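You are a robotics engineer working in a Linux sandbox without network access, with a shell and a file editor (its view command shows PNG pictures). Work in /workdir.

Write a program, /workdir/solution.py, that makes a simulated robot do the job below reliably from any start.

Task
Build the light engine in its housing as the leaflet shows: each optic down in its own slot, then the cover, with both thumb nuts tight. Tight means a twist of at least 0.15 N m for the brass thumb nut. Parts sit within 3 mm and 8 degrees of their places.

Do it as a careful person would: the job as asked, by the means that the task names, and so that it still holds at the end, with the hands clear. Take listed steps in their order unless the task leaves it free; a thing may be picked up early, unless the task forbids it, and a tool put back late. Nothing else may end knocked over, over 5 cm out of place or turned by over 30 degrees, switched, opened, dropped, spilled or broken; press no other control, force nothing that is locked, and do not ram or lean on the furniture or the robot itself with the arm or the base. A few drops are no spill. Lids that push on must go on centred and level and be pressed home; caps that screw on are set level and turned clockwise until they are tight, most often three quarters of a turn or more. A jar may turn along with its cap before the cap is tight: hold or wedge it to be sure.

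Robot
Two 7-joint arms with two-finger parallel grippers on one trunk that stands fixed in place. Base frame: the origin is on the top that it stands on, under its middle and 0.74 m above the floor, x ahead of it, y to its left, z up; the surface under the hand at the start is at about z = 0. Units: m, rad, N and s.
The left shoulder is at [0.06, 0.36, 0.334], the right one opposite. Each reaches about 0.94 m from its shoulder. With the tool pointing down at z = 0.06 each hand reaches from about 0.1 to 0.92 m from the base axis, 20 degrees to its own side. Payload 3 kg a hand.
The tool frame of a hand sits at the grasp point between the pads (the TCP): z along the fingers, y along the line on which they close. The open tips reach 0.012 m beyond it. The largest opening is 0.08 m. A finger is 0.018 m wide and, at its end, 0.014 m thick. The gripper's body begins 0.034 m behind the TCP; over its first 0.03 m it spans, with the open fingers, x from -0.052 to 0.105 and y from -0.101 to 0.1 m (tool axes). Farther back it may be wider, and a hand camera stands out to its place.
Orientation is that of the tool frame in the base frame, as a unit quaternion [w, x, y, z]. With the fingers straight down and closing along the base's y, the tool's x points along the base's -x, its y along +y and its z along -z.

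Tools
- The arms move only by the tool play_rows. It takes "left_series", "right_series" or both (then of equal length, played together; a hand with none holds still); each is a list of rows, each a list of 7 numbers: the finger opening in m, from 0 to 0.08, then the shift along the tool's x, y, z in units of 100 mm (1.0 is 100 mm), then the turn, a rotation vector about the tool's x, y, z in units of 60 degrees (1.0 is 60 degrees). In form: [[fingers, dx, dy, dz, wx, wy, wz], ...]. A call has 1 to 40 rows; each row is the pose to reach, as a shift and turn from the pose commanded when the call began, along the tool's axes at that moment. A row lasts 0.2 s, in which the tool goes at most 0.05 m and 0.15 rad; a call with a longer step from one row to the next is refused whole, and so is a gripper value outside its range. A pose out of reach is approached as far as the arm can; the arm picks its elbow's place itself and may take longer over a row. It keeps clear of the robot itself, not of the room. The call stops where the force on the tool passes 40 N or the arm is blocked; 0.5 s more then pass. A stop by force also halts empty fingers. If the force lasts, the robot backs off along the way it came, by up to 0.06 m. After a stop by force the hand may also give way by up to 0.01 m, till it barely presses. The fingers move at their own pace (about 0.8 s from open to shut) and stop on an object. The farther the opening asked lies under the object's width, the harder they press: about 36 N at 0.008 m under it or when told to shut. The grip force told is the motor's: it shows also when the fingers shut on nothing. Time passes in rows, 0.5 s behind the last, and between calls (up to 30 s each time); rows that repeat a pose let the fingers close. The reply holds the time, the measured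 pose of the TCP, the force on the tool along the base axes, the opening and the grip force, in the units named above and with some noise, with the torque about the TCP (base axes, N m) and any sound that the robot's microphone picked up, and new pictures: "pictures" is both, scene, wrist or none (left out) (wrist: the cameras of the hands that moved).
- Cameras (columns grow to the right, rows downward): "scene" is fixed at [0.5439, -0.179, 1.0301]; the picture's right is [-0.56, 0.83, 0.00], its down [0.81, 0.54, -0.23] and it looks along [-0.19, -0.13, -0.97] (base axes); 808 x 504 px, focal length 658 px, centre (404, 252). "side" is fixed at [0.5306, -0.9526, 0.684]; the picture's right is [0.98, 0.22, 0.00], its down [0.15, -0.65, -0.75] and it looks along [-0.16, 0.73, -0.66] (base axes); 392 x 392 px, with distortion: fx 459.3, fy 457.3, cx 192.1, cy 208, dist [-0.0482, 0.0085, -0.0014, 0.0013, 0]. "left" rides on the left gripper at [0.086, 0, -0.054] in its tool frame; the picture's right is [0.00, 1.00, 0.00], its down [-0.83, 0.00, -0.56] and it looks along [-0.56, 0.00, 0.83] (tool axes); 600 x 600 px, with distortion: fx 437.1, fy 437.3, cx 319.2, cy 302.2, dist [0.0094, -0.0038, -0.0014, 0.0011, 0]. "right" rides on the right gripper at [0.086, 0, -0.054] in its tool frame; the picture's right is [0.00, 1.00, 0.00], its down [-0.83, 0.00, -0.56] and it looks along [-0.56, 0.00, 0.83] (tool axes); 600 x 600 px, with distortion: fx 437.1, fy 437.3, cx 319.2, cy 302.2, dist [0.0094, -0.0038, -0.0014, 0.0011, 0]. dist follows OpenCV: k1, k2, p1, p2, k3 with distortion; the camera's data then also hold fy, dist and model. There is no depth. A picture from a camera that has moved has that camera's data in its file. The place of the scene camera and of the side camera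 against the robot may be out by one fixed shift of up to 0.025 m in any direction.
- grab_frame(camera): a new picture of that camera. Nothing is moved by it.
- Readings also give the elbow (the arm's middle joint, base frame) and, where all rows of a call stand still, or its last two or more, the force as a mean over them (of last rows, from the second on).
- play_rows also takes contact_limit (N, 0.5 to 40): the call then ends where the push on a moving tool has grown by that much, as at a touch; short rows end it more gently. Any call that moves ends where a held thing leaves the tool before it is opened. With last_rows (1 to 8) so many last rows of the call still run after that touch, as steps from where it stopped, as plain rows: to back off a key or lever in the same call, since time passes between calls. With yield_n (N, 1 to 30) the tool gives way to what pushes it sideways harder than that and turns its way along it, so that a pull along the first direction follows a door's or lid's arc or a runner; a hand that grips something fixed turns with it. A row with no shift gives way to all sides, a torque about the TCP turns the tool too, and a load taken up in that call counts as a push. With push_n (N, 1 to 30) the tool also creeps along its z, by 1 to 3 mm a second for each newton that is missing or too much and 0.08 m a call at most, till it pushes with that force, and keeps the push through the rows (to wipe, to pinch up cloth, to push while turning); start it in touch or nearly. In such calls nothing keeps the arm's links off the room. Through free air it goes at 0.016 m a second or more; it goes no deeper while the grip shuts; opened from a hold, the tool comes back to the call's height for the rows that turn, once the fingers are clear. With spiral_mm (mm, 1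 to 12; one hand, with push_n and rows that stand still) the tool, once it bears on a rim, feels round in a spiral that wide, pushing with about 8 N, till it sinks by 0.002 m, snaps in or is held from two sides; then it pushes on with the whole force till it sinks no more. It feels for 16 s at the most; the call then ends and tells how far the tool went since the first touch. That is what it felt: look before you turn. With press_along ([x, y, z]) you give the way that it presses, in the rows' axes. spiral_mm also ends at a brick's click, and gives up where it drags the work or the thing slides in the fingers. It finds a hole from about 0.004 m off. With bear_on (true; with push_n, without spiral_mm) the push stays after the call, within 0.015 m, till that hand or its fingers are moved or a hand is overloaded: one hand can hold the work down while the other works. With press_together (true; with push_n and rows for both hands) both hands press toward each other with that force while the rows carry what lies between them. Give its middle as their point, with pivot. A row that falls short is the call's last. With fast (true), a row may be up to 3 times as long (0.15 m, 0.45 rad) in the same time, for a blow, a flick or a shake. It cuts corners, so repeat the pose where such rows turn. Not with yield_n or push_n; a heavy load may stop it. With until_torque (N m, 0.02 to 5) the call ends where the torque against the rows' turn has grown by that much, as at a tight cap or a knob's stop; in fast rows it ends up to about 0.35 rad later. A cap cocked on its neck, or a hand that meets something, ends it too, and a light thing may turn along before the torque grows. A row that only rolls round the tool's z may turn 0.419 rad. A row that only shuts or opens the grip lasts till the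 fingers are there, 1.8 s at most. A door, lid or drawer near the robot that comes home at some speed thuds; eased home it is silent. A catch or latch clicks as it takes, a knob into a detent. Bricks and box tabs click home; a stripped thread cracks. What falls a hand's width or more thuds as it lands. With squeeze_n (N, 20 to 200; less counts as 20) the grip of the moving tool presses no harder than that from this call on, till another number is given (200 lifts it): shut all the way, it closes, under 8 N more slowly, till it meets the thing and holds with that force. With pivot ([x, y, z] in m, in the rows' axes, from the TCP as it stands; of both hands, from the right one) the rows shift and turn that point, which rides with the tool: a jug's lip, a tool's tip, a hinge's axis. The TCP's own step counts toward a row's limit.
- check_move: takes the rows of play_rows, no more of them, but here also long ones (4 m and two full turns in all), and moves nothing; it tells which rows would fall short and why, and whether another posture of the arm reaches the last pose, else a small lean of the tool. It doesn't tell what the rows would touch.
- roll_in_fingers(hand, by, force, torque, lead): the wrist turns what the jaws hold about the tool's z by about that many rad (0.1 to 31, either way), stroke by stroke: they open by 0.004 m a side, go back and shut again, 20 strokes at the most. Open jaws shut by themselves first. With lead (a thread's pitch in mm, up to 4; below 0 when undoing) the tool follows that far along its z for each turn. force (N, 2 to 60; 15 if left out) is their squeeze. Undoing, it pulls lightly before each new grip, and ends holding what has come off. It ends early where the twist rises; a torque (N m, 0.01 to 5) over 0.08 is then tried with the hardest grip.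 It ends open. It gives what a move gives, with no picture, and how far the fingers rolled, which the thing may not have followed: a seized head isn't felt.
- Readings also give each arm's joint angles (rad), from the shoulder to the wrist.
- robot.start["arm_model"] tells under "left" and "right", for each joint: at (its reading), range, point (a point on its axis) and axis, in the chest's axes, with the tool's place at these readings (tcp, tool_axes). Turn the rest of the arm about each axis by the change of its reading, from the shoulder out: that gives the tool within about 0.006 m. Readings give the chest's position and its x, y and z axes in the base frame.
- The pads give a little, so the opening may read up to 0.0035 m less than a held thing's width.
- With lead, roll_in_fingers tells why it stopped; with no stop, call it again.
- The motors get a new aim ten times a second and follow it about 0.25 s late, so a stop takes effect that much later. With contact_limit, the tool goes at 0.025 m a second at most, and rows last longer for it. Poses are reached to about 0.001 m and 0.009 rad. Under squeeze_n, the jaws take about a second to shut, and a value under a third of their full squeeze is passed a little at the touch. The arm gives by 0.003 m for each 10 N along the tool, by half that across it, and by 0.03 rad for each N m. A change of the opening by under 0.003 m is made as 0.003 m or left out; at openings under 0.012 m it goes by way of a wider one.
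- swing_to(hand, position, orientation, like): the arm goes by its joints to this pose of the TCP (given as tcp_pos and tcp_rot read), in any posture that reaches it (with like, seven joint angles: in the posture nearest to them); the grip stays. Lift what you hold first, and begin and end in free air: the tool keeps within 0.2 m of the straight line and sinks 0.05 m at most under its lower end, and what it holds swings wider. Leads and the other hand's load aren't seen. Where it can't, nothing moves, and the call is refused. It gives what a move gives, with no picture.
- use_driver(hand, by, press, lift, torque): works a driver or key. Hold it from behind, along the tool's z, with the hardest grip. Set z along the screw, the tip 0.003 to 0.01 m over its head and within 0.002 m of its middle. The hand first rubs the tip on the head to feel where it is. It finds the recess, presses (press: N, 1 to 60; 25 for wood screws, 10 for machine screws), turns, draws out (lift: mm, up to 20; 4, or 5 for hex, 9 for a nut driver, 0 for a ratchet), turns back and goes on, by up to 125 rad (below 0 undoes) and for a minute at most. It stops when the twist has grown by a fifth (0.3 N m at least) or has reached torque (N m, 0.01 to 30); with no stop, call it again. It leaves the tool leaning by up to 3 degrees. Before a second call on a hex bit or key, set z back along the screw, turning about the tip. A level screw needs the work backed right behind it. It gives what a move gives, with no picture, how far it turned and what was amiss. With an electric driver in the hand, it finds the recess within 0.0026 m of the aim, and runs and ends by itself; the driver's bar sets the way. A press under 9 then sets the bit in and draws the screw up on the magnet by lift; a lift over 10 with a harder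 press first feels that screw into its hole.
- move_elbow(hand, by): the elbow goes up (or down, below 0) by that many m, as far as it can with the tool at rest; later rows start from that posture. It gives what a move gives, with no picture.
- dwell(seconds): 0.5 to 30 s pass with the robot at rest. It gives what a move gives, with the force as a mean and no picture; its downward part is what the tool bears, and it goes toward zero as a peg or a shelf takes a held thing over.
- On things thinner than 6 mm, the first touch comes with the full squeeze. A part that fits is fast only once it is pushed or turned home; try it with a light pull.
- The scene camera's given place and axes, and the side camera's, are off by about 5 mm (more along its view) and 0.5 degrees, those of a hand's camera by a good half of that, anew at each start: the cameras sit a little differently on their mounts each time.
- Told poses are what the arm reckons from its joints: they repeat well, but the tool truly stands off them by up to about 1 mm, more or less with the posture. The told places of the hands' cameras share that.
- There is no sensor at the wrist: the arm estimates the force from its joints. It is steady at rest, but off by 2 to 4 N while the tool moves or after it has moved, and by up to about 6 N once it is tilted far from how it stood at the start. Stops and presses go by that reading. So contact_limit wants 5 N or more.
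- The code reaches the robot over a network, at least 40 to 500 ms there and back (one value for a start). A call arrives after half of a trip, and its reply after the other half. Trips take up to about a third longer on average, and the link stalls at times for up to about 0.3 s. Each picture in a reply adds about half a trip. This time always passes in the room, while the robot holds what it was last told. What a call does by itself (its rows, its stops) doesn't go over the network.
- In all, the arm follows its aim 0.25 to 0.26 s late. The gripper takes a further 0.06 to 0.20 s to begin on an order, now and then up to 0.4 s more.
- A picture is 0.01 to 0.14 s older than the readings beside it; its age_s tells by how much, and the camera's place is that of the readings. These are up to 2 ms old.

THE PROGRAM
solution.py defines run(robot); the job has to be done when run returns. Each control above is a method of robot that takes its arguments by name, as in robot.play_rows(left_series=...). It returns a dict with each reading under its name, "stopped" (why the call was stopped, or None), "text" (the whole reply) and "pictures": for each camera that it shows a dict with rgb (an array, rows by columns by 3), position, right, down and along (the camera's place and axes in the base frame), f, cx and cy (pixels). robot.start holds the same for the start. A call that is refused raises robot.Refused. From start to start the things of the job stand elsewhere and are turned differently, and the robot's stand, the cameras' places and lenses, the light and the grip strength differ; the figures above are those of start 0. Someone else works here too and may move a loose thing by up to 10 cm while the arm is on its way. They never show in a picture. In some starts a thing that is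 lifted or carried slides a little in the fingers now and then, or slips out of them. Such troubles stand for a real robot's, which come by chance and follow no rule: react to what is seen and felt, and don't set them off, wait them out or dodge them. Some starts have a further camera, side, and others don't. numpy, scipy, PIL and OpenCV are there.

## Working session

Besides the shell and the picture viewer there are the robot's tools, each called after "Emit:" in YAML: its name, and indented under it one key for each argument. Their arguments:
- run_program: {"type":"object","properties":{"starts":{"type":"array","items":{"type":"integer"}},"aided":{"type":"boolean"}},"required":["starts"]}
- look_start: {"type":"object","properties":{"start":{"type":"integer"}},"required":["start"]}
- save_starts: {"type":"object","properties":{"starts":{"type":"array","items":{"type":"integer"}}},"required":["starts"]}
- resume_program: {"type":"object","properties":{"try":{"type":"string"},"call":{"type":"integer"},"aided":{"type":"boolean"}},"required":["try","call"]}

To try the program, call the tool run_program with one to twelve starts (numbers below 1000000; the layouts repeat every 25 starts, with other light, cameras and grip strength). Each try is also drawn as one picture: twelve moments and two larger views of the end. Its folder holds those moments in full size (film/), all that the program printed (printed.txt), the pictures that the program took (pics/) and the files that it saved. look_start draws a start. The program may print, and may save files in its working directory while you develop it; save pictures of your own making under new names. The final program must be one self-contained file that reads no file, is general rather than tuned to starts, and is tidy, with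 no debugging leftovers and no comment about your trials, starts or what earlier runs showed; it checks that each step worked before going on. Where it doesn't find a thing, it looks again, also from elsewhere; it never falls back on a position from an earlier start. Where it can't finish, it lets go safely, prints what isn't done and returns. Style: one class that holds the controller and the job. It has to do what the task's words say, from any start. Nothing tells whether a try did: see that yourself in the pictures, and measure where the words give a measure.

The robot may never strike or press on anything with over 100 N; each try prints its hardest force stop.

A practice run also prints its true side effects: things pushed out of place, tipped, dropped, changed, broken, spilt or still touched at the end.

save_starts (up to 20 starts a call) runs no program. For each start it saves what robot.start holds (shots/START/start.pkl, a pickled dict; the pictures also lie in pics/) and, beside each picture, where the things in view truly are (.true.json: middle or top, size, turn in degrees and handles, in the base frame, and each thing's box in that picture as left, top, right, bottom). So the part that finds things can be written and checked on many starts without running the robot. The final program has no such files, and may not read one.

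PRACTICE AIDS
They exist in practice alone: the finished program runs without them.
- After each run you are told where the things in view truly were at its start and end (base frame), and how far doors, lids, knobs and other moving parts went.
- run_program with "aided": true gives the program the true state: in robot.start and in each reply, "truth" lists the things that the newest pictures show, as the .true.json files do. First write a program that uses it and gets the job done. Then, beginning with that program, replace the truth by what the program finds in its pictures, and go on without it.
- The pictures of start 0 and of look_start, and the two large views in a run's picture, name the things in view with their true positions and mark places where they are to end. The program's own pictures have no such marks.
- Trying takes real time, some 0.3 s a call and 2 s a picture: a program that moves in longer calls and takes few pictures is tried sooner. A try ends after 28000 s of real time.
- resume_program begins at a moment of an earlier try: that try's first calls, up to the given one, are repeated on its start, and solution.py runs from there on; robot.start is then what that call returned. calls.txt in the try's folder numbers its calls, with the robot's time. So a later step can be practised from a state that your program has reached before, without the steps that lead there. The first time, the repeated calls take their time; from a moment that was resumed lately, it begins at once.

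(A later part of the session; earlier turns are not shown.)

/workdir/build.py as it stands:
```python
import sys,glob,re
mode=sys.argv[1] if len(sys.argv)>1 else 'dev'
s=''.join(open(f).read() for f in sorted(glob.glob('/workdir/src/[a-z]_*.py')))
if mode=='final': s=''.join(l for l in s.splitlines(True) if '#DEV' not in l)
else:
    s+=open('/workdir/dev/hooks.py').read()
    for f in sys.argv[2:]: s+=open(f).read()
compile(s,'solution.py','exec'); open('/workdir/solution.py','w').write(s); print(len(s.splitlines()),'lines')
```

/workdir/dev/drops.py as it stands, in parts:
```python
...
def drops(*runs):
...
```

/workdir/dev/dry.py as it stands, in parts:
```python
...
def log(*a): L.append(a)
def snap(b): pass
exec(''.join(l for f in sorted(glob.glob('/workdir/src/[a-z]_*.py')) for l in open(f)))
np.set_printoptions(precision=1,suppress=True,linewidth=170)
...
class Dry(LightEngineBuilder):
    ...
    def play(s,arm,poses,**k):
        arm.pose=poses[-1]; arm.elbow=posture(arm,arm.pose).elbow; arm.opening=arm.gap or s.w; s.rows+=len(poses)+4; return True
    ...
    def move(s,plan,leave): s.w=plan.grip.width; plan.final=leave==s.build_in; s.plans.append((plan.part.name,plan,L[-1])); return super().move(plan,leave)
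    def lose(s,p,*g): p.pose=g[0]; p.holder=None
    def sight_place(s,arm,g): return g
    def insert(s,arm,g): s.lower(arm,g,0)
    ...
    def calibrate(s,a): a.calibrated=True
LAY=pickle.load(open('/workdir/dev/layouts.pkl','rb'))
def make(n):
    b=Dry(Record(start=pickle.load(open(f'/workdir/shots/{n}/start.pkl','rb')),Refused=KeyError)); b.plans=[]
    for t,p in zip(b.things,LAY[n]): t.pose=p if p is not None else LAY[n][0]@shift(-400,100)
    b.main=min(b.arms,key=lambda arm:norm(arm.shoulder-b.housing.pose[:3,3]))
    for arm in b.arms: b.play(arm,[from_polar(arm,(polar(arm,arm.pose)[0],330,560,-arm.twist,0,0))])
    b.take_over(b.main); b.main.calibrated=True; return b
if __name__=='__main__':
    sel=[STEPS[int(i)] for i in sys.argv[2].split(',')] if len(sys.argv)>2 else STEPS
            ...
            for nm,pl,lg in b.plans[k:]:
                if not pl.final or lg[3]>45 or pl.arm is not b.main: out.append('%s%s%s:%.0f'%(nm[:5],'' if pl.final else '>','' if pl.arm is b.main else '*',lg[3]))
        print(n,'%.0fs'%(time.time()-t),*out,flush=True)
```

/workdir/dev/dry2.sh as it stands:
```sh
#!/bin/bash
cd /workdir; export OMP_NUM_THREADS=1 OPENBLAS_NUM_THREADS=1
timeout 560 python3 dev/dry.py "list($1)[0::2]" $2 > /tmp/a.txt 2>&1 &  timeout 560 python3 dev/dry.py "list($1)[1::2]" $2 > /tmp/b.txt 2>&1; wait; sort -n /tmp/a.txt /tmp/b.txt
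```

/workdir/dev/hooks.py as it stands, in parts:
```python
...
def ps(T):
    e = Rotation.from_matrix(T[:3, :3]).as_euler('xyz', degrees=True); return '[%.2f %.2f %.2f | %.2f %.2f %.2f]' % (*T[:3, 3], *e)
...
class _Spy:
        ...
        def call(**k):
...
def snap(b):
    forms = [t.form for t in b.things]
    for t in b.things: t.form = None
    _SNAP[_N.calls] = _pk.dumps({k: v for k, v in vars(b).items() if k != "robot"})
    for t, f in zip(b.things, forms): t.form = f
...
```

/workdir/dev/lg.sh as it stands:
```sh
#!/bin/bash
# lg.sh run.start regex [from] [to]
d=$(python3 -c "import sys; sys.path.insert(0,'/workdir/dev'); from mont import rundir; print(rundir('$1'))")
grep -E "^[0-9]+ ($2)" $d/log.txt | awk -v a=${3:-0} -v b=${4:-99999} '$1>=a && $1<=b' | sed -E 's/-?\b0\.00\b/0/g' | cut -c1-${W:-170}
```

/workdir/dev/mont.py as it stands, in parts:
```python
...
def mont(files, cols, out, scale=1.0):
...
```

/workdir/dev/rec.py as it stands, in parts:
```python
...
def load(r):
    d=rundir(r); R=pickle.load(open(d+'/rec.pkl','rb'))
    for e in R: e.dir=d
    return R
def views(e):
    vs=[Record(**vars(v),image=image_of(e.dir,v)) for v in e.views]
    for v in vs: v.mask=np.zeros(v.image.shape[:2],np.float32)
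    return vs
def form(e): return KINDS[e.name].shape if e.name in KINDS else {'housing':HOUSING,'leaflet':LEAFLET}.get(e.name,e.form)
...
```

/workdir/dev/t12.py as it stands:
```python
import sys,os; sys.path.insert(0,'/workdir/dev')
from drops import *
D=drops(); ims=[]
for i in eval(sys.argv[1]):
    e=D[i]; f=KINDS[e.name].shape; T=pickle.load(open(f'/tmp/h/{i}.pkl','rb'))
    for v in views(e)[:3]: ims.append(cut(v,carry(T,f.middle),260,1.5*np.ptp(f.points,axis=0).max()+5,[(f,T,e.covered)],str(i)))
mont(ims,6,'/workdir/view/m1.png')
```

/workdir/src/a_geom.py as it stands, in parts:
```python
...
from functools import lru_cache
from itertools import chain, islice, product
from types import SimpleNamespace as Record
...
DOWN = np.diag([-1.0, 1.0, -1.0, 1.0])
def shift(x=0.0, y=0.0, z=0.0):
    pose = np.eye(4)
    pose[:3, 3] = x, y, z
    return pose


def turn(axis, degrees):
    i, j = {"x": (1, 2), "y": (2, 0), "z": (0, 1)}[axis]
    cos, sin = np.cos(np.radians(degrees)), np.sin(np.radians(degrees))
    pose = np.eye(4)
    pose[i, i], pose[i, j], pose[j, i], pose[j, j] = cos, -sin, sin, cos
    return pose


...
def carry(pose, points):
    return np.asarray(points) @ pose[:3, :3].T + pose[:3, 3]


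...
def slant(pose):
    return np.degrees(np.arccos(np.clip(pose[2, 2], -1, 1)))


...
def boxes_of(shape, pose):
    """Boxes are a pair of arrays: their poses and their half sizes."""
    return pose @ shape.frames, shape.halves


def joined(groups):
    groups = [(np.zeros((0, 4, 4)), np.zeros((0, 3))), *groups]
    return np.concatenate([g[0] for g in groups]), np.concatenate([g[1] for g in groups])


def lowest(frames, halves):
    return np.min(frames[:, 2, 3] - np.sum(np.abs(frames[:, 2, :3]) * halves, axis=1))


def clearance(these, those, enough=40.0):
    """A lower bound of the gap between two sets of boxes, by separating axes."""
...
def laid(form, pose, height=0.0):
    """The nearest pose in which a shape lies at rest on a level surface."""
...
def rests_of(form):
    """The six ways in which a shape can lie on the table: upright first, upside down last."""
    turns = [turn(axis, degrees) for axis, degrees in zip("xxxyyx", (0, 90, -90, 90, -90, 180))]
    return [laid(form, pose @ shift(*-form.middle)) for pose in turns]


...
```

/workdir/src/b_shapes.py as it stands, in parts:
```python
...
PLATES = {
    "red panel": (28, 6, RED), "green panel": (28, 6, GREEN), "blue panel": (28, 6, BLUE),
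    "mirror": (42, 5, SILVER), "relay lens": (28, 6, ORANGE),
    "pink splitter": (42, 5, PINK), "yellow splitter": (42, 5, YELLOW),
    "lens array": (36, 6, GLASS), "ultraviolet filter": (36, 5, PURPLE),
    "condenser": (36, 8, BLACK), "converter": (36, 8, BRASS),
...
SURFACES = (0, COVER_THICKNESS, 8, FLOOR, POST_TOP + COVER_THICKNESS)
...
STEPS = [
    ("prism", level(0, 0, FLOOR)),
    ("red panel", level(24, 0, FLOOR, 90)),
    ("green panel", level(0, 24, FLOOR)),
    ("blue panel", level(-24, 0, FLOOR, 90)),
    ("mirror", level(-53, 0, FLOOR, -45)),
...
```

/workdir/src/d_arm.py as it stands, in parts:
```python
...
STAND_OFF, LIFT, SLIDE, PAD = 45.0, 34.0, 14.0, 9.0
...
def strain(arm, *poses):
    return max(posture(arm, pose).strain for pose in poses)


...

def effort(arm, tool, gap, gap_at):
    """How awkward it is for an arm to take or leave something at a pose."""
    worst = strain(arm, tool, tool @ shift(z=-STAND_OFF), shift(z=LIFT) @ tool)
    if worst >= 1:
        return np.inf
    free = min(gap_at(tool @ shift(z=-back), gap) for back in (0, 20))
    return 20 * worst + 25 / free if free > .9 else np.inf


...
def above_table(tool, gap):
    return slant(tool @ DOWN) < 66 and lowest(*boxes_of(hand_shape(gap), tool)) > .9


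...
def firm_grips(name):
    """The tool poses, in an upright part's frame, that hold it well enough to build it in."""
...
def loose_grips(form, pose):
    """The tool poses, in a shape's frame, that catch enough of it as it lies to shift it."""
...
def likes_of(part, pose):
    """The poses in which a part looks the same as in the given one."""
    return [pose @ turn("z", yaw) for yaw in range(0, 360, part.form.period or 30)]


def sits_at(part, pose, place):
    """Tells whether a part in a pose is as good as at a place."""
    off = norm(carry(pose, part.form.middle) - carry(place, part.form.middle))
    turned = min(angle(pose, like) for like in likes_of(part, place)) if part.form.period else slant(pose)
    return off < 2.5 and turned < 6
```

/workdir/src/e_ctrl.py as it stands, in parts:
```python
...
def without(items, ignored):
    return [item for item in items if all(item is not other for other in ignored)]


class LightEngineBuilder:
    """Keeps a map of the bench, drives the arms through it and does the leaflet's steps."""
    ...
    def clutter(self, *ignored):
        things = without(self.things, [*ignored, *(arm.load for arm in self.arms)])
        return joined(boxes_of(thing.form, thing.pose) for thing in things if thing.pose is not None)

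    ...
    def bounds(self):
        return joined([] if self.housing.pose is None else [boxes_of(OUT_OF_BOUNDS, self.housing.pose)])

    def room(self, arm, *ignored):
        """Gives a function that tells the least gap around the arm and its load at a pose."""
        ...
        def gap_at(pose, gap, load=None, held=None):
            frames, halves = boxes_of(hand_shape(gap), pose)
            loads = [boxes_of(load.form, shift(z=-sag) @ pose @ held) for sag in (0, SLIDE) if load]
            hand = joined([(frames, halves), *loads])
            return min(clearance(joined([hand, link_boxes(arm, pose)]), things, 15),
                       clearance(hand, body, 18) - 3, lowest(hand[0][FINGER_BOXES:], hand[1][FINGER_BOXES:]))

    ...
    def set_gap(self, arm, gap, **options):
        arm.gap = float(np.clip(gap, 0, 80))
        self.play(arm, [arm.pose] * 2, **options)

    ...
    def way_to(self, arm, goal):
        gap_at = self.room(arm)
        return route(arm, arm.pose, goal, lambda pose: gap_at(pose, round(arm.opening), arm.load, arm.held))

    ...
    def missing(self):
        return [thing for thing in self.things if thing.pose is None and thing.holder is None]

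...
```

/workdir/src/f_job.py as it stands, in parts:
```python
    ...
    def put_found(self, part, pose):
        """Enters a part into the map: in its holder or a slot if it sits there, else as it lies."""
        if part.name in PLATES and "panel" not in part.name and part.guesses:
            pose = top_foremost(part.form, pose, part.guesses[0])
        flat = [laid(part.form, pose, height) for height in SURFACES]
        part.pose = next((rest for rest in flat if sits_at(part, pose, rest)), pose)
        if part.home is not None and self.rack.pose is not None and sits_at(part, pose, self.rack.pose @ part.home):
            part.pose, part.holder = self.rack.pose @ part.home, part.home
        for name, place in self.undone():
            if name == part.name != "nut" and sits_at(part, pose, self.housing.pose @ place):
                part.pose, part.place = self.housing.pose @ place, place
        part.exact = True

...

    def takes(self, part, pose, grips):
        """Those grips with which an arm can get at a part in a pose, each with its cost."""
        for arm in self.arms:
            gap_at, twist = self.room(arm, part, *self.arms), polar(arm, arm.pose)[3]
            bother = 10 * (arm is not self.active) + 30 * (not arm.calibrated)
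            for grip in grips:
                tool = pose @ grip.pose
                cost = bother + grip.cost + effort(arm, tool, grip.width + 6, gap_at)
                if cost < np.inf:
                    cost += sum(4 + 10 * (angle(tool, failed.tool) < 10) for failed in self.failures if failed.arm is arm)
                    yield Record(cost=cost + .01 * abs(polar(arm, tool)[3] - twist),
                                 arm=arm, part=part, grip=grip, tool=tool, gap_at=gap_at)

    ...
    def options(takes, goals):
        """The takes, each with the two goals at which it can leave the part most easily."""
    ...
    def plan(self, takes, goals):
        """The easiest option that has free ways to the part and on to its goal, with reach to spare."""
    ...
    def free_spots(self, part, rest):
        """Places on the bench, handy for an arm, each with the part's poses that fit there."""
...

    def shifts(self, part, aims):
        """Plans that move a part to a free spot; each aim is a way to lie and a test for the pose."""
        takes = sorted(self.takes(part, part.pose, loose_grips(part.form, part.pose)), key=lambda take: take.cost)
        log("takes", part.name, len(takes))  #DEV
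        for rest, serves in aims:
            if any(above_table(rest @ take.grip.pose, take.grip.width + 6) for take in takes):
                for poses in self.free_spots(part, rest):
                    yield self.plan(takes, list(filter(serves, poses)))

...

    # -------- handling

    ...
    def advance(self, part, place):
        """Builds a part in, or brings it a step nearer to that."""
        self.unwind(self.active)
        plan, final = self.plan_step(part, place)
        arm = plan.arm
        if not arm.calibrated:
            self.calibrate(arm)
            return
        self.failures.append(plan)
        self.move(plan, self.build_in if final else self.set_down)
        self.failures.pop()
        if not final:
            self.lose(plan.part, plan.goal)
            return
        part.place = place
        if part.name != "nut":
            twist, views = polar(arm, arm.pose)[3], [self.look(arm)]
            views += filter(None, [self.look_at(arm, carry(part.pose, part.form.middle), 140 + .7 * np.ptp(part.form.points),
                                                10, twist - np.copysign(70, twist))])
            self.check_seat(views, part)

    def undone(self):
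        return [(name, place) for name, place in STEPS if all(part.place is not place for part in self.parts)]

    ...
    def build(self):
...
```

```bash
cd /workdir && cat > dev/ed.py <<'E'
class F:
    def __init__(s,n): import glob; s.p=glob.glob(f'/workdir/src/{n}_*.py')[0] if len(n)==1 else '/workdir/'+n; s.s=open(s.p).read()
    def rep(s,a,b): assert s.s.count(a)==1,(s.s.count(a),a); s.s=s.s.replace(a,b); open(s.p,'w').write(s.s); return s
    def cut(s,a,z,b): i=s.s.index(a); j=s.s.index(z,i+1); s.s=s.s[:i]+b+s.s[j:]; open(s.p,'w').write(s.s); return s
E
cat > dev/dry3.py <<'E'
# planner on the recorded drop states
import sys; sys.path.insert(0,'/workdir/dev')
from dry import *
D=[(r,e) for r in (2,3,4,5) for e in pickle.load(open(f'/workdir/runs/020_start{r}/drops.pkl','rb'))]
def state(i):
    r,e=D[i]; S=pickle.loads(pickle.load(open(f'/workdir/runs/020_start{r}/snap.pkl','rb'))[e.call]); b=make(r)
    for t,o in zip(b.things,S['things']):
        t.pose,t.holder=o.pose,o.holder
        if o.place is not None: t.place=next(p for n,p in STEPS if np.allclose(p,o.place))
    part=next(p for p in b.parts if p.name==e.name and p.place is None); T=pickle.load(open(f'/workdir/keep/h/good{i}.pkl','rb'))
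    part.guesses=[e.last]; b.put_found(part,T); return b,part
if __name__=='__main__':
  for i in eval(sys.argv[1]):
    if not os.path.exists(f'/workdir/keep/h/good{i}.pkl'): continue
    b,part=state(i); t=time.time(); out=['%s s%.0f z%.0f:'%(part.name[:5],slant(part.pose),carry(part.pose,part.form.middle)[2])]
    try:
        for _ in range(6):
            if part.place is None: b.advance(part,next(p for n,p in b.undone() if n==part.name))
        if part.place is None: raise RuntimeError('loop')
    except RuntimeError as x: out.append('FAIL %s'%x)
    for nm,pl,lg in b.plans: out.append('%s%s%s:%.0f'%('' if pl.part is part else nm[:5],'in' if pl.final else '>%.0f(%.0f,%.0f,w%.0f)'%(slant(pl.goal),slant(pl.tool@DOWN),slant(pl.goal@pl.grip.pose@DOWN),pl.grip.width),'' if pl.arm is b.main else '*',lg[3]))
    print(i,'%.0fs'%(time.time()-t),*out,flush=True)
E
sed 's/dry.py/dry3.py/g' dev/dry2.sh > dev/dry4.sh
python3 - <<'E'
import sys; sys.path.insert(0,'/workdir/dev'); from ed import F
F('a').rep('''def top_foremost(''','''def sunk(form, pose, covered):
    """The pose in which a shape that sinks straight down meets a box or the table."""
    while (gap := min(lowest(*boxes_of(form, pose)), clearance(boxes_of(form, pose), covered))) > .5:
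        pose = shift(z=-gap) @ pose
    return pose


def top_foremost(''')
F('f').rep("self.lose(part, arm.pose @ inv(plan.grip.pose), origin, plan.goal)","self.lose(part, sunk(part.form, arm.pose @ inv(plan.grip.pose), self.clutter(part)), origin, plan.goal)")
F('e').rep("        things, body = joined([self.clutter(*ignored), self.bounds()])","        lost = [boxes_of(thing.form, thing.guesses[0]) for thing in self.missing() if thing.guesses]\n        things, body = joined([self.clutter(*ignored), self.bounds(), *lost])")
E
time bash dev/dry4.sh "range(41)"
```

```text
0 0s prism s0 z17: in:35
1 4s green s11 z36: >0(30,32,w28):27 in*:16
3 6s pink  s93 z16: >90(28,47,w38):79 >0(50,40,w5):62 in:15
4 4s lens  s17 z26: >0(15,32,w36):18 in*:15
5 14s ultra s90 z3: >90(28,28,w38):38 >0(28,62,w36)*:50 in:30
6 4s conve s90 z18: >0(28,62,w8):43 in*:16
7 12s objec s90 z19: >90(28,28,w5):44 >0(43,47,w5)*:85 in*:11
9 0s nut s0 z8: in*:5
10 6s prism s90 z13: >0(28,62,w26):32 in:25
12 9s blue  s90 z3: >0(43,47,w18):66 in:37
13 0s mirro s0 z26: in:20
14 3s relay s90 z17: >90(0,27,w38):27 >0(28,62,w28):46 in:16
15 3s yello s91 z18: >0(28,63,w42):68 in:15
16 12s lens  s71 z17: ultra>0(0,0,w36):10 >0(15,56,w36):34 in:18
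17 12s conde s97 z8: >90(10,7,w36):29 >0(28,62,w36):56 in:17
18 3s objec s90 z19: >0(50,40,w5):57 in:24
20 0s nut s0 z8: in:5
21 3s nut s0 z8: in*:22
22 0s blue  s0 z37:
23 7s mirro s10 z39: >0(0,10,w48):17 in:15
24 2s relay s90 z24: FAIL no hand can get at the relay lens
25 6s yello s89 z22: >90(1,20,w38):76 >0(28,62,w42):67 in:16
26 5s lens  s90 z7: >90(28,28,w36):65 >0(28,62,w36):58 in:14
27 11s conve s90 z32: >0(29,62,w36)*:58 in*:15
28 10s objec s165 z25: >90(28,47,w44):30 >0(50,40,w44):41 in:40
30 4s nut s0 z20: FAIL no hand can get at the nut
31 23s green s90 z3: FAIL loop objec>0(28,28,w5):45 pink >0(28,28,w42):32 lens >0(28,28,w6):33 >90(43,43,w28):47 >0(28,62,w28):51
32 7s mirro s80 z19: >90(3,10,w42):44 >0(28,62,w42):48 in:37
33 6s mirro s34 z24: >0(0,34,w42):21 in:16
34 4s pink  s100 z6: >90(15,25,w42):39 >0(28,62,w42):47 in:15
35 3s lens  s70 z16: >0(28,42,w36):49 in:14
36 0s ultra s0 z27: in:16
37 0s objec s0 z20: in:36
39 42s nut s171 z7: FAIL loop >180(15,8,w23):26 >180(15,15,w22):37 >180(28,28,w22):30 >180(15,15,w22):37 >180(28,28,w22):30 >180(15,15,w22):37
40 0s nut s0 z8: in:5
real	2m33.343s
user	3m44.803s
sys	0m0.130s
```

```bash
cd /workdir && python3 dev/t12.py "24,30,25,32"; python3 - <<'E'
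import sys; sys.path.insert(0,'/workdir/dev')
from dry3 import *
for i in (24,30):
    b,p=state(i); print(ps(inv(b.housing.pose)@p.pose@shift(*p.form.middle)))
    G=loose_grips(p.form,p.pose); g=b.room(b.main,p,*b.arms)
    for sp in (6,3): print(len(G),sorted([(round(min(g(p.pose@x.pose@shift(z=-k),x.width+sp) for k in (0,20)),1),x.width,round(slant(p.pose@x.pose@DOWN)),round(min(strain(a,p.pose@x.pose) for a in b.arms),1)) for x in G])[-4:])
E
```

```text
[50 31 24 | -90 -42 174]
308 [(np.float64(-1.1), np.float64(38.0), 0, 0), (np.float64(-1.1), np.float64(38.0), 0, 0), (np.float64(-1.0), np.float64(38.0), 0, 0), (np.float64(-1.0), np.float64(38.0), 0, 0)]
308 [(np.float64(-1.1), np.float64(38.0), 0, 0), (np.float64(-1.1), np.float64(38.0), 0, 0), (np.float64(-1.0), np.float64(38.0), 0, 0), (np.float64(-1.0), np.float64(38.0), 0, 0)]
[-8 58 20 | 0 -0 -156]
1008 [(np.float64(-2.4), np.float64(22.0), 15, 0), (np.float64(-2.4), np.float64(22.0), 15, 0), (np.float64(-0.7), np.float64(22.0), 0, 0), (np.float64(-0.7), np.float64(22.0), 0, 0)]
1008 [(np.float64(-2.4), np.float64(22.0), 15, 0), (np.float64(-2.4), np.float64(22.0), 15, 0), (np.float64(-0.5), np.float64(22.0), 0, 0), (np.float64(-0.5), np.float64(22.0), 0, 0)]
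```

View /workdir/view/m1.png

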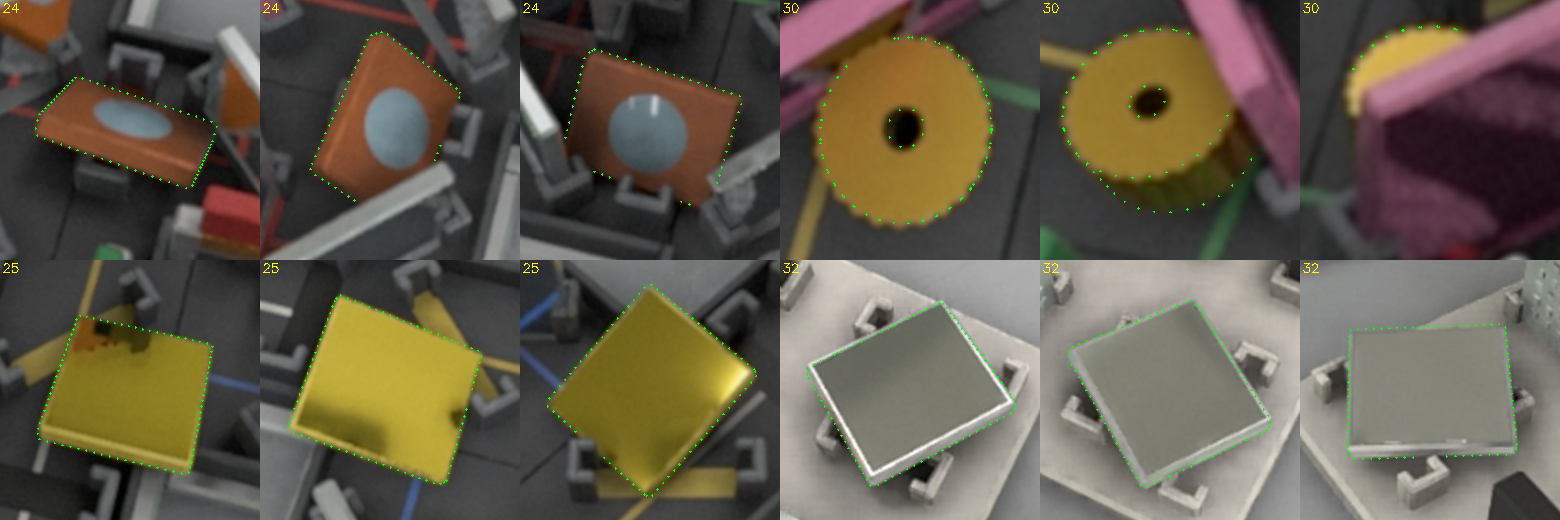

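```bash
cd /workdir && python3 - <<'E'
import sys; sys.path.insert(0,'/workdir/dev'); from ed import F
F('a').rep('''def sunk(''','''def tipped(form, rest):
    """A way to lie and, for a stubby shape, the poses on an edge from which it drops into it."""
    size = np.ptp(carry(rest, form.points), axis=0)
    leaning = [turn(axis, degrees) @ rest for axis, degrees in product("xy", (-13, 13)) if size.min() > .55 * size[2]]
    return [shift(z=-carry(pose, form.points)[:, 2].min()) @ pose for pose in (rest, *leaning)]


def sunk(''')
f=F('f')
f.rep("def takes(self, part, pose, grips):","def takes(self, part, pose, grips, leeway=0.0):").rep("effort(arm, tool, grip.width + 6, gap_at)\n","effort(arm, tool, grip.width + 6, gap_at, leeway)\n")
F('d').rep("def effort(arm, tool, gap, gap_at):","def effort(arm, tool, gap, gap_at, leeway=0.0):").rep("free = min(gap_at(tool @","free = leeway + min(gap_at(tool @")
f.cut("    def shifts(","    # -------- handling",'''    def shifts(self, part, aims, leeway=0.0):
        """Plans that move a part to a free spot; each aim is a way to lie and a test for the pose."""
        takes = self.takes(part, part.pose, loose_grips(part.form, part.pose), leeway)
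        takes = sorted(takes, key=lambda take: take.cost)
        log("takes", part.name, leeway, len(takes))  #DEV
        for rest, serves in aims if takes else ():
            for end in tipped(part.form, rest):
                if any(above_table(end @ take.grip.pose, take.grip.width + 6) for take in takes):
                    for poses in self.free_spots(part, rest):
                        yield self.plan(takes, [pose @ inv(rest) @ end for pose in poses if serves(pose)])

    def aims(self, part, goals):
        """How to leave a part on the bench: fit to be built in, fit to be stood up, or just in the open."""
        upright, *lying = rests_of(part.form)
        yield upright, lambda pose: any(self.options(self.takes(part, pose, firm_grips(part.name)), goals))
        if slant(part.pose) > 30:
            for rest in lying:
                grips = [grip for grip in loose_grips(part.form, rest)
                         if any(above_table(end @ grip.pose, grip.width + 6) for end in tipped(part.form, upright))]
                yield rest, lambda pose: any(self.takes(part, pose, grips))
            yield from ((rest, np.any) for rest in lying)

    def clearing(self, part, pose, others):
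        """Plans that take away those of the other parts that are near a pose of a part."""
        gaps = [(clearance(boxes_of(other.form, other.pose), boxes_of(part.form, pose), 100), other)
                for other in without(others, [part]) if other.pose is not None]
        for gap, other in sorted(gaps, key=lambda pair: pair[0]):
            if gap < 100:
                yield from self.shifts(other, [(rest, np.any) for rest in rests_of(other.form)])

    def detours(self, part, goals):
        """Plans that bring a part nearer to being built in, the most direct ones first."""
        loose = [other for other in self.parts if other.place is None]
        if not any(self.takes(part, goals[0], firm_grips(part.name))):
            yield from self.clearing(part, goals[0], loose)
        yield from self.shifts(part, self.aims(part, goals))
        yield from self.clearing(part, part.pose, loose)
        if len(self.failures) < 3:
            yield from self.shifts(part, self.aims(part, goals), 2.5)
        yield from self.clearing(part, part.pose, [other for other in without(self.parts, loose) if other.name in PLATES])

    def plan_step(self, part, place):
        """Plans to build a part in, or else a move on the bench that leads up to that."""
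        goals = likes_of(part, self.housing.pose @ place)
        plan = slant(part.pose) < 2 and self.plan(self.takes(part, part.pose, firm_grips(part.name)), goals)
        if plan:
            return plan, True
        for plan in filter(None, self.detours(part, goals)):
            return plan, False
        raise RuntimeError(f"no hand can get at the {part.name}")

''')
f.rep('''        flat = [laid(part.form, pose, height) for height in SURFACES]
''','''        if not part.form.period:
            pose = pose @ turn("z", np.degrees(np.arctan2(-pose[2, 0], pose[2, 1])))
        flat = [laid(part.form, pose, height) for height in SURFACES]
''')
f.rep("self.lose(plan.part, plan.goal)","self.lose(plan.part, laid(plan.part.form, plan.goal))")
F('a').rep("import chain, islice","import islice")
F('d').rep("if part.form.period else slant(pose)","if part.form.period else slant(inv(place) @ pose)")
E
sed -i 's/range(6):/range(9):/' dev/dry3.py; sed -i 's/p.pose=g\[0\]; p.holder=None/p.pose=g[0]; p.holder=p.place=None/' dev/dry.py; time bash dev/dry4.sh "(24,30,39,31,7,10,28,18)"
cat > dev/x7.py <<'E'
# whole job, but the fingers are opened on purpose once for some parts, to exercise the recovery
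def DEV_MAIN(b):
    dice=np.random.default_rng(int(abs(b.robot.start["left_tcp_pos"][0])*1e4)+int(np.sum(b.robot.start["pictures"]["scene"]["rgb"])%1000)); done=[]; play0=b.play; take0=b.take; todo=Record(n=None)
    def take(plan):
        take0(plan); arm=plan.arm
        if any(plan.part is p for p in done): return
        done.append(plan.part)
        if dice.random()>RATE: return
        way=b.way_to(arm,shift(z=LIFT)@plan.goal@plan.grip.pose)
        if way:
            k=int(dice.uniform(-.2,1.2)*len(way))
            if k>0: b.play(arm,way[:k])
        log("DROP",plan.part.name,inv(b.housing.pose)@arm.pose@arm.held)
        arm.load=None; b.set_gap(arm,plan.grip.width+10); raise RuntimeError("let fall")
    b.take=take; b.build()
E
echo "RATE=.4" > dev/_rate.py; python3 build.py dev dev/_rate.py dev/x7.py
```

```text
7 4s objec s90 z19: >13(16,62,w5):47 in:32
10 6s prism s90 z13: >0(28,62,w26):32 in:25
18 4s objec s90 z19: >0(50,40,w5):57 in:24
24 7s relay s90 z24: >90(0,29,w38)*:40 >0(28,62,w28):58 in:18
28 11s objec s165 z25: >90(28,47,w44):30 >0(50,40,w44):41 in:40
30 18s nut s0 z20: pink >0(0,0,w42):10 >0(0,0,w22):27 in:6
31 23s green s90 z3: objec>0(28,28,w5):45 pink >0(28,28,w42):32 lens >0(28,28,w6):33 >90(43,43,w28):47 >0(28,62,w28):51 in*:18
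39 10s nut s171 z7: >103(43,25,w22)*:57 >13(50,27,w22)*:51 in:15
1834 lines
real	0m51.169s
user	1m22.738s
sys	0m0.109s
```

```bash
cd /workdir && cat >> dev/hooks.py <<'E'
_found0 = LightEngineBuilder.put_found
def _found(self, part, pose):
    _found0(self, part, pose); m = carry(part.pose, part.form.middle)
    c = [(norm(1000 * np.array(t["centre"]) - m), t.get("tilt", 0)) for t in _N.truth or [] if part.name.split()[0] in t["name"] and "centre" in t]
    log("found", part.name, "slant %.0f" % slant(part.pose), carry(inv(self.housing.pose), m), "holder" * (part.holder is not None), "placed" * (part.place is not None), "truth %.1f %s" % min(c) if c else "")
LightEngineBuilder.put_found = _found
E
python3 build.py dev dev/_rate.py dev/x7.py
```

```text
1840 lines
```

Emit:
run_program:
  starts: [1,8,9,12]
  aided: true

```text
start 1: the program ran to its end; ended at 68 s after 49 calls; force stops 0; side effects: none; picture: runs/026_start1/film.png
truly, at the start (base frame, m): ultraviolet filter middle [0.179, 0.046, 0.027], turned -137.0 degrees; lens array middle [0.113, 0.116, 0.027], turned -137.0 degrees; lens array middle [0.087, 0.047, 0.027], turned -137.0 degrees; polarising converter middle [0.152, -0.023, 0.027], turned -137.0 degrees; condenser middle [0.021, 0.118, 0.027], turned -137.0 degrees; yellow colour splitter middle [0.065, 0.071, 0.027], turned -137.0 degrees; pink colour splitter middle [0.135, 0.092, 0.027], turned -137.0 degrees; fold mirror middle [0.07, 0.163, 0.027], turned -137.0 degrees; fold mirror middle [0.13, 0.001, 0.027], turned -137.0 degrees; fold mirror middle [0.2, 0.022, 0.027], turned -137.0 degrees; relay lens middle [0.157, 0.069, 0.027], turned -137.0 degrees; blue picture panel middle [0.109, 0.024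, 0.034], turned -137.0 degrees; green picture panel middle [0.091, 0.139, 0.034], turned -137.0 degrees; red picture panel middle [0.043, 0.094, 0.034], turned -137.0 degrees; cross prism middle [0.141, 0.218, 0.017], turned -116.0 degrees; flanged objective middle [0.236, 0.38, 0.02], turned -133.0 degrees
truly, at the end (base frame, m): ultraviolet filter middle [0.179, 0.046, 0.027], turned -137.0 degrees; lens array middle [0.113, 0.116, 0.027], turned -137.0 degrees; lens array middle [0.087, 0.047, 0.027], turned -137.0 degrees; polarising converter middle [0.152, -0.023, 0.027], turned -137.0 degrees; condenser middle [0.021, 0.118, 0.027], turned -137.0 degrees; yellow colour splitter middle [0.065, 0.071, 0.027], turned -137.0 degrees; pink colour splitter middle [0.135, 0.092, 0.027], turned -137.0 degrees; fold mirror middle [0.07, 0.163, 0.027], turned -137.0 degrees; fold mirror middle [0.13, 0.001, 0.027], turned -137.0 degrees; fold mirror middle [0.2, 0.022, 0.027], turned -137.0 degrees; relay lens middle [0.157, 0.069, 0.027], turned -137.0 degrees; blue picture panel middle [0.109, 0.024, 0.034], turned -137.0 degrees; green picture panel middle [0.091, 0.139, 0.034], turned -137.0 degrees; red picture panel middle [0.043, 0.094, 0.034], turned -137.0 degrees; cross prism middle [0.141, 0.218, 0.017], turned -116.0 degrees; flanged objective middle [0.236, 0.38, 0.02], turned -133.0 degrees
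AttributeError: Can't get local object 'DEV_MAIN.<locals>.take'

start 8: the program ran to its end; ended at 69 s after 53 calls; force stops 0; side effects: none; picture: runs/026_start8/film.png
truly, at the start (base frame, m): ultraviolet filter middle [0.49, -0.413, 0.027], turned -18.0 degrees; lens array middle [0.461, -0.504, 0.027], turned -18.0 degrees; lens array middle [0.534, -0.494, 0.027], turned -18.0 degrees; polarising converter middle [0.563, -0.403, 0.027], turned -18.0 degrees; condenser middle [0.504, -0.585, 0.027], turned -18.0 degrees; yellow colour splitter middle [0.524, -0.525, 0.027], turned -18.0 degrees; pink colour splitter middle [0.471, -0.474, 0.027], turned -18.0 degrees; fold mirror middle [0.442, -0.565, 0.027], turned -18.0 degrees; fold mirror middle [0.553, -0.433, 0.027], turned -18.0 degrees; fold mirror middle [0.5, -0.383, 0.027], turned -18.0 degrees; relay lens middle [0.481, -0.443, 0.027], turned -18.0 degrees; blue picture panel middle [0.543, -0.464, 0.034], turned -18.0 degrees; green picture panel middle [0.451, -0.535, 0.034], turned -18.0 degrees; red picture panel middle [0.514, -0.555, 0.034], turned -18.0 degrees; cross prism middle [0.223, -0.371, 0.017], turned -132.0 degrees; flanged objective middle [0.204, -0.148, 0.02], turned 62.0 degrees
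truly, at the end (base frame, m): ultraviolet filter middle [0.49, -0.413, 0.027], turned -18.0 degrees; lens array middle [0.461, -0.504, 0.027], turned -18.0 degrees; lens array middle [0.534, -0.494, 0.027], turned -18.0 degrees; polarising converter middle [0.563, -0.403, 0.027], turned -18.0 degrees; condenser middle [0.504, -0.585, 0.027], turned -18.0 degrees; yellow colour splitter middle [0.524, -0.525, 0.027], turned -18.0 degrees; pink colour splitter middle [0.471, -0.474, 0.027], turned -18.0 degrees; fold mirror middle [0.442, -0.565, 0.027], turned -18.0 degrees; fold mirror middle [0.553, -0.433, 0.027], turned -18.0 degrees; fold mirror middle [0.5, -0.383, 0.027], turned -18.0 degrees; relay lens middle [0.481, -0.443, 0.027], turned -18.0 degrees; blue picture panel middle [0.543, -0.464, 0.034], turned -18.0 degrees; green picture panel middle [0.451, -0.535, 0.034], turned -18.0 degrees; red picture panel middle [0.514, -0.555, 0.034], turned -18.0 degrees; cross prism middle [0.223, -0.371, 0.017], turned -132.0 degrees; flanged objective middle [0.204, -0.148, 0.02], turned 62.0 degrees
AttributeError: Can't get local object 'DEV_MAIN.<locals>.take'

start 9: the program ran to its end; ended at 77 s after 51 calls; force stops 0; side effects: none; picture: runs/026_start9/film.png
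truly, at the start (base frame, m): ultraviolet filter middle [0.55, -0.403, 0.027], turned -66.0 degrees; lens array middle [0.462, -0.443, 0.027], turned -66.0 degrees; lens array middle [0.519, -0.49, 0.027], turned -66.0 degrees; polarising converter middle [0.606, -0.45, 0.027], turned -66.0 degrees; condenser middle [0.431, -0.529, 0.027], turned -66.0 degrees; yellow colour splitter middle [0.49, -0.503, 0.027], turned -66.0 degrees; pink colour splitter middle [0.491, -0.429, 0.027], turned -66.0 degrees; fold mirror middle [0.404, -0.469, 0.027], turned -66.0 degrees; fold mirror middle [0.577, -0.463, 0.027], turned -66.0 degrees; fold mirror middle [0.579, -0.39, 0.027], turned -66.0 degrees; relay lens middle [0.52, -0.416, 0.027], turned -66.0 degrees; blue picture panel middle [0.548, -0.476, 0.034], turned -66.0 degrees; green picture panel middle [0.433, -0.456, 0.034], turned -66.0 degrees; red picture panel middle [0.46, -0.516, 0.034], turned -66.0 degrees; cross prism middle [0.115, -0.201, 0.017], turned 54.0 degrees; flanged objective middle [0.04, -0.133, 0.02], turned 26.0 degrees
truly, at the end (base frame, m): ultraviolet filter middle [0.55, -0.403, 0.027], turned -66.0 degrees; lens array middle [0.462, -0.443, 0.027], turned -66.0 degrees; lens array middle [0.519, -0.49, 0.027], turned -66.0 degrees; polarising converter middle [0.606, -0.45, 0.027], turned -66.0 degrees; condenser middle [0.431, -0.529, 0.027], turned -66.0 degrees; yellow colour splitter middle [0.49, -0.503, 0.027], turned -66.0 degrees; pink colour splitter middle [0.491, -0.429, 0.027], turned -66.0 degrees; fold mirror middle [0.404, -0.469, 0.027], turned -66.0 degrees; fold mirror middle [0.577, -0.463, 0.027], turned -66.0 degrees; fold mirror middle [0.579, -0.39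, 0.027], turned -66.0 degrees; relay lens middle [0.52, -0.416, 0.027], turned -66.0 degrees; blue picture panel middle [0.548, -0.476, 0.034], turned -66.0 degrees; green picture panel middle [0.433, -0.456, 0.034], turned -66.0 degrees; red picture panel middle [0.46, -0.516, 0.034], turned -66.0 degrees; cross prism middle [0.115, -0.201, 0.017], turned 54.0 degrees; flanged objective middle [0.04, -0.133, 0.02], turned 26.0 degrees
AttributeError: Can't get local object 'DEV_MAIN.<locals>.take'

start 12: the program ran to its end; ended at 77 s after 54 calls; force stops 0; side effects: none; picture: runs/026_start12/film.png
truly, at the start (base frame, m): ultraviolet filter middle [0.592, -0.405, 0.027], turned -62.0 degrees; lens array middle [0.506, -0.45, 0.027], turned -62.0 degrees; lens array middle [0.565, -0.493, 0.027], turned -62.0 degrees; polarising converter middle [0.65, -0.449, 0.027], turned -62.0 degrees; condenser middle [0.48, -0.538, 0.027], turned -62.0 degrees; yellow colour splitter middle [0.537, -0.508, 0.027], turned -62.0 degrees; pink colour splitter middle [0.535, -0.435, 0.027], turned -62.0 degrees; fold mirror middle [0.45, -0.479, 0.027], turned -62.0 degrees; fold mirror middle [0.622, -0.464, 0.027], turned -62.0 degrees; fold mirror middle [0.62, -0.391, 0.027], turned -62.0 degrees; relay lens middle [0.563, -0.42, 0.027], turned -62.0 degrees; blue picture panel middle [0.594, -0.479, 0.034], turned -62.0 degrees; green picture panel middle [0.478, -0.464, 0.034], turned -62.0 degrees; red picture panel middle [0.509, -0.523, 0.034], turned -62.0 degrees; cross prism middle [0.063, -0.209, 0.017], turned -22.0 degrees; flanged objective middle [0.285, -0.497, 0.02], turned 124.0 degrees
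truly, at the end (base frame, m): ultraviolet filter middle [0.592, -0.405, 0.027], turned -62.0 degrees; lens array middle [0.506, -0.45, 0.027], turned -62.0 degrees; lens array middle [0.565, -0.493, 0.027], turned -62.0 degrees; polarising converter middle [0.65, -0.449, 0.027], turned -62.0 degrees; condenser middle [0.48, -0.538, 0.027], turned -62.0 degrees; yellow colour splitter middle [0.537, -0.508, 0.027], turned -62.0 degrees; pink colour splitter middle [0.535, -0.435, 0.027], turned -62.0 degrees; fold mirror middle [0.45, -0.479, 0.027], turned -62.0 degrees; fold mirror middle [0.622, -0.464, 0.027], turned -62.0 degrees; fold mirror middle [0.62, -0.391, 0.027], turned -62.0 degrees; relay lens middle [0.563, -0.42, 0.027], turned -62.0 degrees; blue picture panel middle [0.594, -0.479, 0.034], turned -62.0 degrees; green picture panel middle [0.478, -0.464, 0.034], turned -62.0 degrees; red picture panel middle [0.509, -0.523, 0.034], turned -62.0 degrees; cross prism middle [0.063, -0.209, 0.017], turned -22.0 degrees; flanged objective middle [0.285, -0.497, 0.02], turned 124.0 degrees
AttributeError: Can't get local object 'DEV_MAIN.<locals>.take'
```

```bash
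cd /workdir && sed -i 's/if k != "robot"})/if k not in ("robot", "failures") and not callable(v)})/' dev/hooks.py && python3 build.py dev dev/_rate.py dev/x7.py; python3 -m pyflakes solution.py 2>&1 | head
```

```text
1840 lines
python3.13: No module named pyflakes
```

Emit:
run_program:
  starts: [8]
  aided: true

```text
start 8: the program ran to its end; ended at 2815 s after 1265 calls; force stops 0; side effects: none; picture: runs/027_start8/film.png
truly, at the start (base frame, m): ultraviolet filter middle [0.49, -0.413, 0.027], turned -18.0 degrees; lens array middle [0.461, -0.504, 0.027], turned -18.0 degrees; lens array middle [0.534, -0.494, 0.027], turned -18.0 degrees; polarising converter middle [0.563, -0.403, 0.027], turned -18.0 degrees; condenser middle [0.504, -0.585, 0.027], turned -18.0 degrees; yellow colour splitter middle [0.524, -0.525, 0.027], turned -18.0 degrees; pink colour splitter middle [0.471, -0.474, 0.027], turned -18.0 degrees; fold mirror middle [0.442, -0.565, 0.027], turned -18.0 degrees; fold mirror middle [0.553, -0.433, 0.027], turned -18.0 degrees; fold mirror middle [0.5, -0.383, 0.027], turned -18.0 degrees; relay lens middle [0.481, -0.443, 0.027], turned -18.0 degrees; blue picture panel middle [0.543, -0.464, 0.034], turned -18.0 degrees; green picture panel middle [0.451, -0.535, 0.034], turned -18.0 degrees; red picture panel middle [0.514, -0.555, 0.034], turned -18.0 degrees; cross prism middle [0.223, -0.371, 0.017], turned -132.0 degrees; flanged objective middle [0.204, -0.148, 0.02], turned 62.0 degrees
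truly, at the end (base frame, m): ultraviolet filter middle [0.279, -0.1, 0.031], turned -135.0 degrees; lens array middle [0.296, -0.117, 0.031], turned 45.0 degrees; lens array middle [0.39, -0.053, 0.019], turned 61.0 degrees; polarising converter middle [0.33, -0.151, 0.031], turned 45.0 degrees; condenser middle [0.349, -0.169, 0.031], turned 45.0 degrees; yellow colour splitter middle [0.379, -0.2, 0.031], turned 90.0 degrees; pink colour splitter middle [0.417, -0.237, 0.031], turned 90.0 degrees; fold mirror middle [0.331, -0.247, 0.031], turned 90.0 degrees; fold mirror middle [0.454, -0.275, 0.031], turned 90.0 degrees; fold mirror middle [0.406, -0.323, 0.031], turned 0.0 degrees; relay lens middle [0.43, -0.299, 0.031], turned -45.0 degrees; blue picture panel middle [0.352, -0.268, 0.038], turned 45.0 degrees; green picture panel middle [0.385, -0.268, 0.038], turned -45.0 degrees; red picture panel middle [0.385, -0.302, 0.038], turned 45.0 degrees; cross prism middle [0.369, -0.285, 0.029], turned -135.0 degrees; flanged objective middle [0.156, -0.114, 0.02], turned -150.0 degrees
solution.py:1455: UserWarning: Gimbal lock detected. Setting third angle to zero since it is not possible to uniquely determine all angles.
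  yield self.plan(takes, [pose @ inv(rest) @ end for pose in poses if serves(pose)])
Stopped: the objective was moved too often. Not done: lens array, objective, cover, nut, nut.
```

```bash
cd /workdir; W=130 bash dev/lg.sh 027.8 "DROP|found|SETBACK|GAVEUP|CRASH|END|REFUSED|STOP s"; grep -A12 -E "GAVEUP|CRASH" runs/027_start8/log.txt | tail -12
```

```text
101 DROP prism [-42.70 -163.65 34.34 | 0.36 0.36 94.01]
104 SETBACK let fall
113 found prism slant 0 [-43.03 -165.17 17.49]   truth 0.3 0
188 DROP blue panel [-25.43 12.44 72.95 | -0.01 0.15 90.53]
191 SETBACK let fall
209 found blue panel slant 81 [-63.54 -96.76 6.93]   truth 0.7 81
243 found blue panel slant 90 [-149.61 179.96 3.33]   truth 0.1 90
254 STOP stopped in row 4 (left hand): the arm was blocked (forearm on something outside); the commanded pose is now the measured 
256 STOP stopped in row 3 (left hand): the arm was blocked (forearm on something outside); the commanded pose is now the measured 
258 STOP stopped in row 3 (left hand): the arm was blocked (forearm on something outside); the commanded pose is now the measured 
260 STOP stopped in row 3 (left hand): the arm was blocked (forearm on something outside); the commanded pose is now the measured 
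262 STOP stopped in row 2 (left hand): the arm was blocked (forearm on something outside); the commanded pose is now the measured 
264 STOP stopped in row 2 (left hand): the arm was blocked; the commanded pose is now the measured one
266 STOP stopped in row 3 (left hand): the arm was blocked (forearm on something outside); the commanded pose is now the measured 
268 STOP stopped in row 2 (left hand): the arm was blocked (forearm on something outside); the commanded pose is now the measured 
273 SETBACK the arm does not get the blue panel to its place
282 found blue panel slant 0 [120.05 -150.39 25.82]   truth 0.6 0
376 DROP relay lens [53.31 33.76 44.54 | 0.33 -0.16 0.08]
379 SETBACK let fall
397 found relay lens slant 45 [56.81 34.88 35.55]   truth 0.6 45
420 found relay lens slant 0 [-149.92 180.97 19.23]   truth 0.6 0
451 DROP pink splitter [109.70 21.86 95.45 | -0.02 0.26 81.15]
454 SETBACK let fall
472 found pink splitter slant 0 [108.22 -100.17 19.29]   truth 0.6 0
524 DROP lens array [220.89 -89.08 42.46 | -0.05 0.10 26.91]
527 SETBACK let fall
536 found lens array slant 0 [221.67 -88.65 27.40] holder  truth 1.4 0
562 DROP lens array [265.01 -30.04 41.37 | -0.02 -0.13 27.07]
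565 SETBACK let fall
574 found lens array slant 0 [265.32 -30.01 27.18] holder  truth 0.6 0
601 DROP ultraviolet filter [-131.59 84.65 96.74 | 0.21 0.05 78.74]
604 SETBACK let fall
622 found ultraviolet filter slant 61 [-115.81 65.33 23.84]   truth 0.6 61
646 found objective slant 0 [-149.31 179.88 20.23]   truth 0.3 0
668 found objective slant 177 [-268.82 -29.74 18.94]   truth 1.6 0
690 found lens array slant 0 [-149.29 179.18 19.23]   truth 0.3 0
712 found ultraviolet filter slant 0 [-58.69 180.05 19.17]   truth 0.5 0
741 DROP condenser [-2.77 72.53 95.90 | 0.09 0.05 75.56]
744 SETBACK let fall
762 found condenser slant 90 [12.47 153.95 4.14]   truth 0.2 90
792 found condenser slant 90 [-147.10 -31.10 4.40]   truth 0.5 90
805 STOP stopped in row 6 (left hand): the arm was blocked (forearm on something outside); the commanded pose is now the measured 
819 found condenser slant 0 [-330.20 59.91 19.44]   truth 0.5 0
850 found condenser slant 0 [-96.00 68.00 31.00]  placed truth 0.4 0
882 STOP stopped in row 6 (right hand): the arm was blocked (arm near the robot's body); the commanded pose is now the measured on
897 found objective slant 90 [62.51 148.46 30.37]   truth 1.2 90
920 found objective slant 177 [-269.89 -29.91 18.94]   truth 1.8 0
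943 found objective slant 90 [-62.79 178.88 30.42]   truth 1.0 90
970 found objective slant 177 [-269.72 -28.99 18.94]   truth 1.6 0
993 found objective slant 90 [-61.77 180.01 30.42]   truth 1.4 90
1020 found objective slant 177 [-270.31 -28.98 18.94]   truth 1.7 0
1043 found objective slant 90 [-61.23 177.79 30.42]   truth 1.2 90
1070 found objective slant 177 [-269.73 -28.94 18.94]   truth 1.6 0
1093 found objective slant 90 [-60.18 177.12 30.42]   truth 0.8 90
1120 found objective slant 177 [-270.31 -28.38 18.94]   truth 1.6 0
1143 found objective slant 90 [-62.13 177.20 30.42]   truth 1.2 90
1170 found objective slant 177 [-274.33 -29.11 18.94]   truth 0.6 176
1194 found objective slant 90 [-60.34 180.24 30.42]   truth 0.8 90
1218 found objective slant 177 [-274.15 -28.66 18.94]   truth 1.6 0
1246 found objective slant 90 [-61.26 178.59 30.42]   truth 1.0 90
1262 GAVEUP Traceback (most recent call last):
1265 END sim 2815.40 cpu 741.88
1262 GAVEUP Traceback (most recent call last):
  File "solution.py", line 1734, in build
    self.do_step(*step)
    ~~~~~~~~~~~~^^^^^^^
  File "solution.py", line 1712, in do_step
    raise RuntimeError(trouble)
RuntimeError: the objective was moved too often

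1265 END sim 2815.40 cpu 741.88
```

```bash
cd /workdir && ls -la runs/027_start8/*.pkl; cat > dev/t14.py <<'E'
# t14.py run call[,call] : last fit of each call, in its last three views
import sys; sys.path.insert(0,'/workdir/dev')
from drops import *
R=load(sys.argv[1]); ims=[]
for c in eval(sys.argv[2]+','):
    e=[e for e in R if e.op=='fit' and e.call==c][-6:][0]; f=form(e)
    for v in views(e)[-3:]: ims.append(cut(v,carry(e.out,f.middle),int(sys.argv[3]),1.4*np.ptp(f.points,axis=0).max()+5,[(f,e.out,e.covered)] if len(sys.argv)<6 else [],str(c)))
mont(ims,int(sys.argv[4]),'/workdir/view/m1.png')
E
python3 dev/t14.py 027.8 646,920,1170,897 390 3
```

```text
-rw-r--r-- 1 agent agent 68873598 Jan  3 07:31 runs/027_start8/rec.pkl
-rw-r--r-- 1 agent agent   612525 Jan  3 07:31 runs/027_start8/snap.pkl
```

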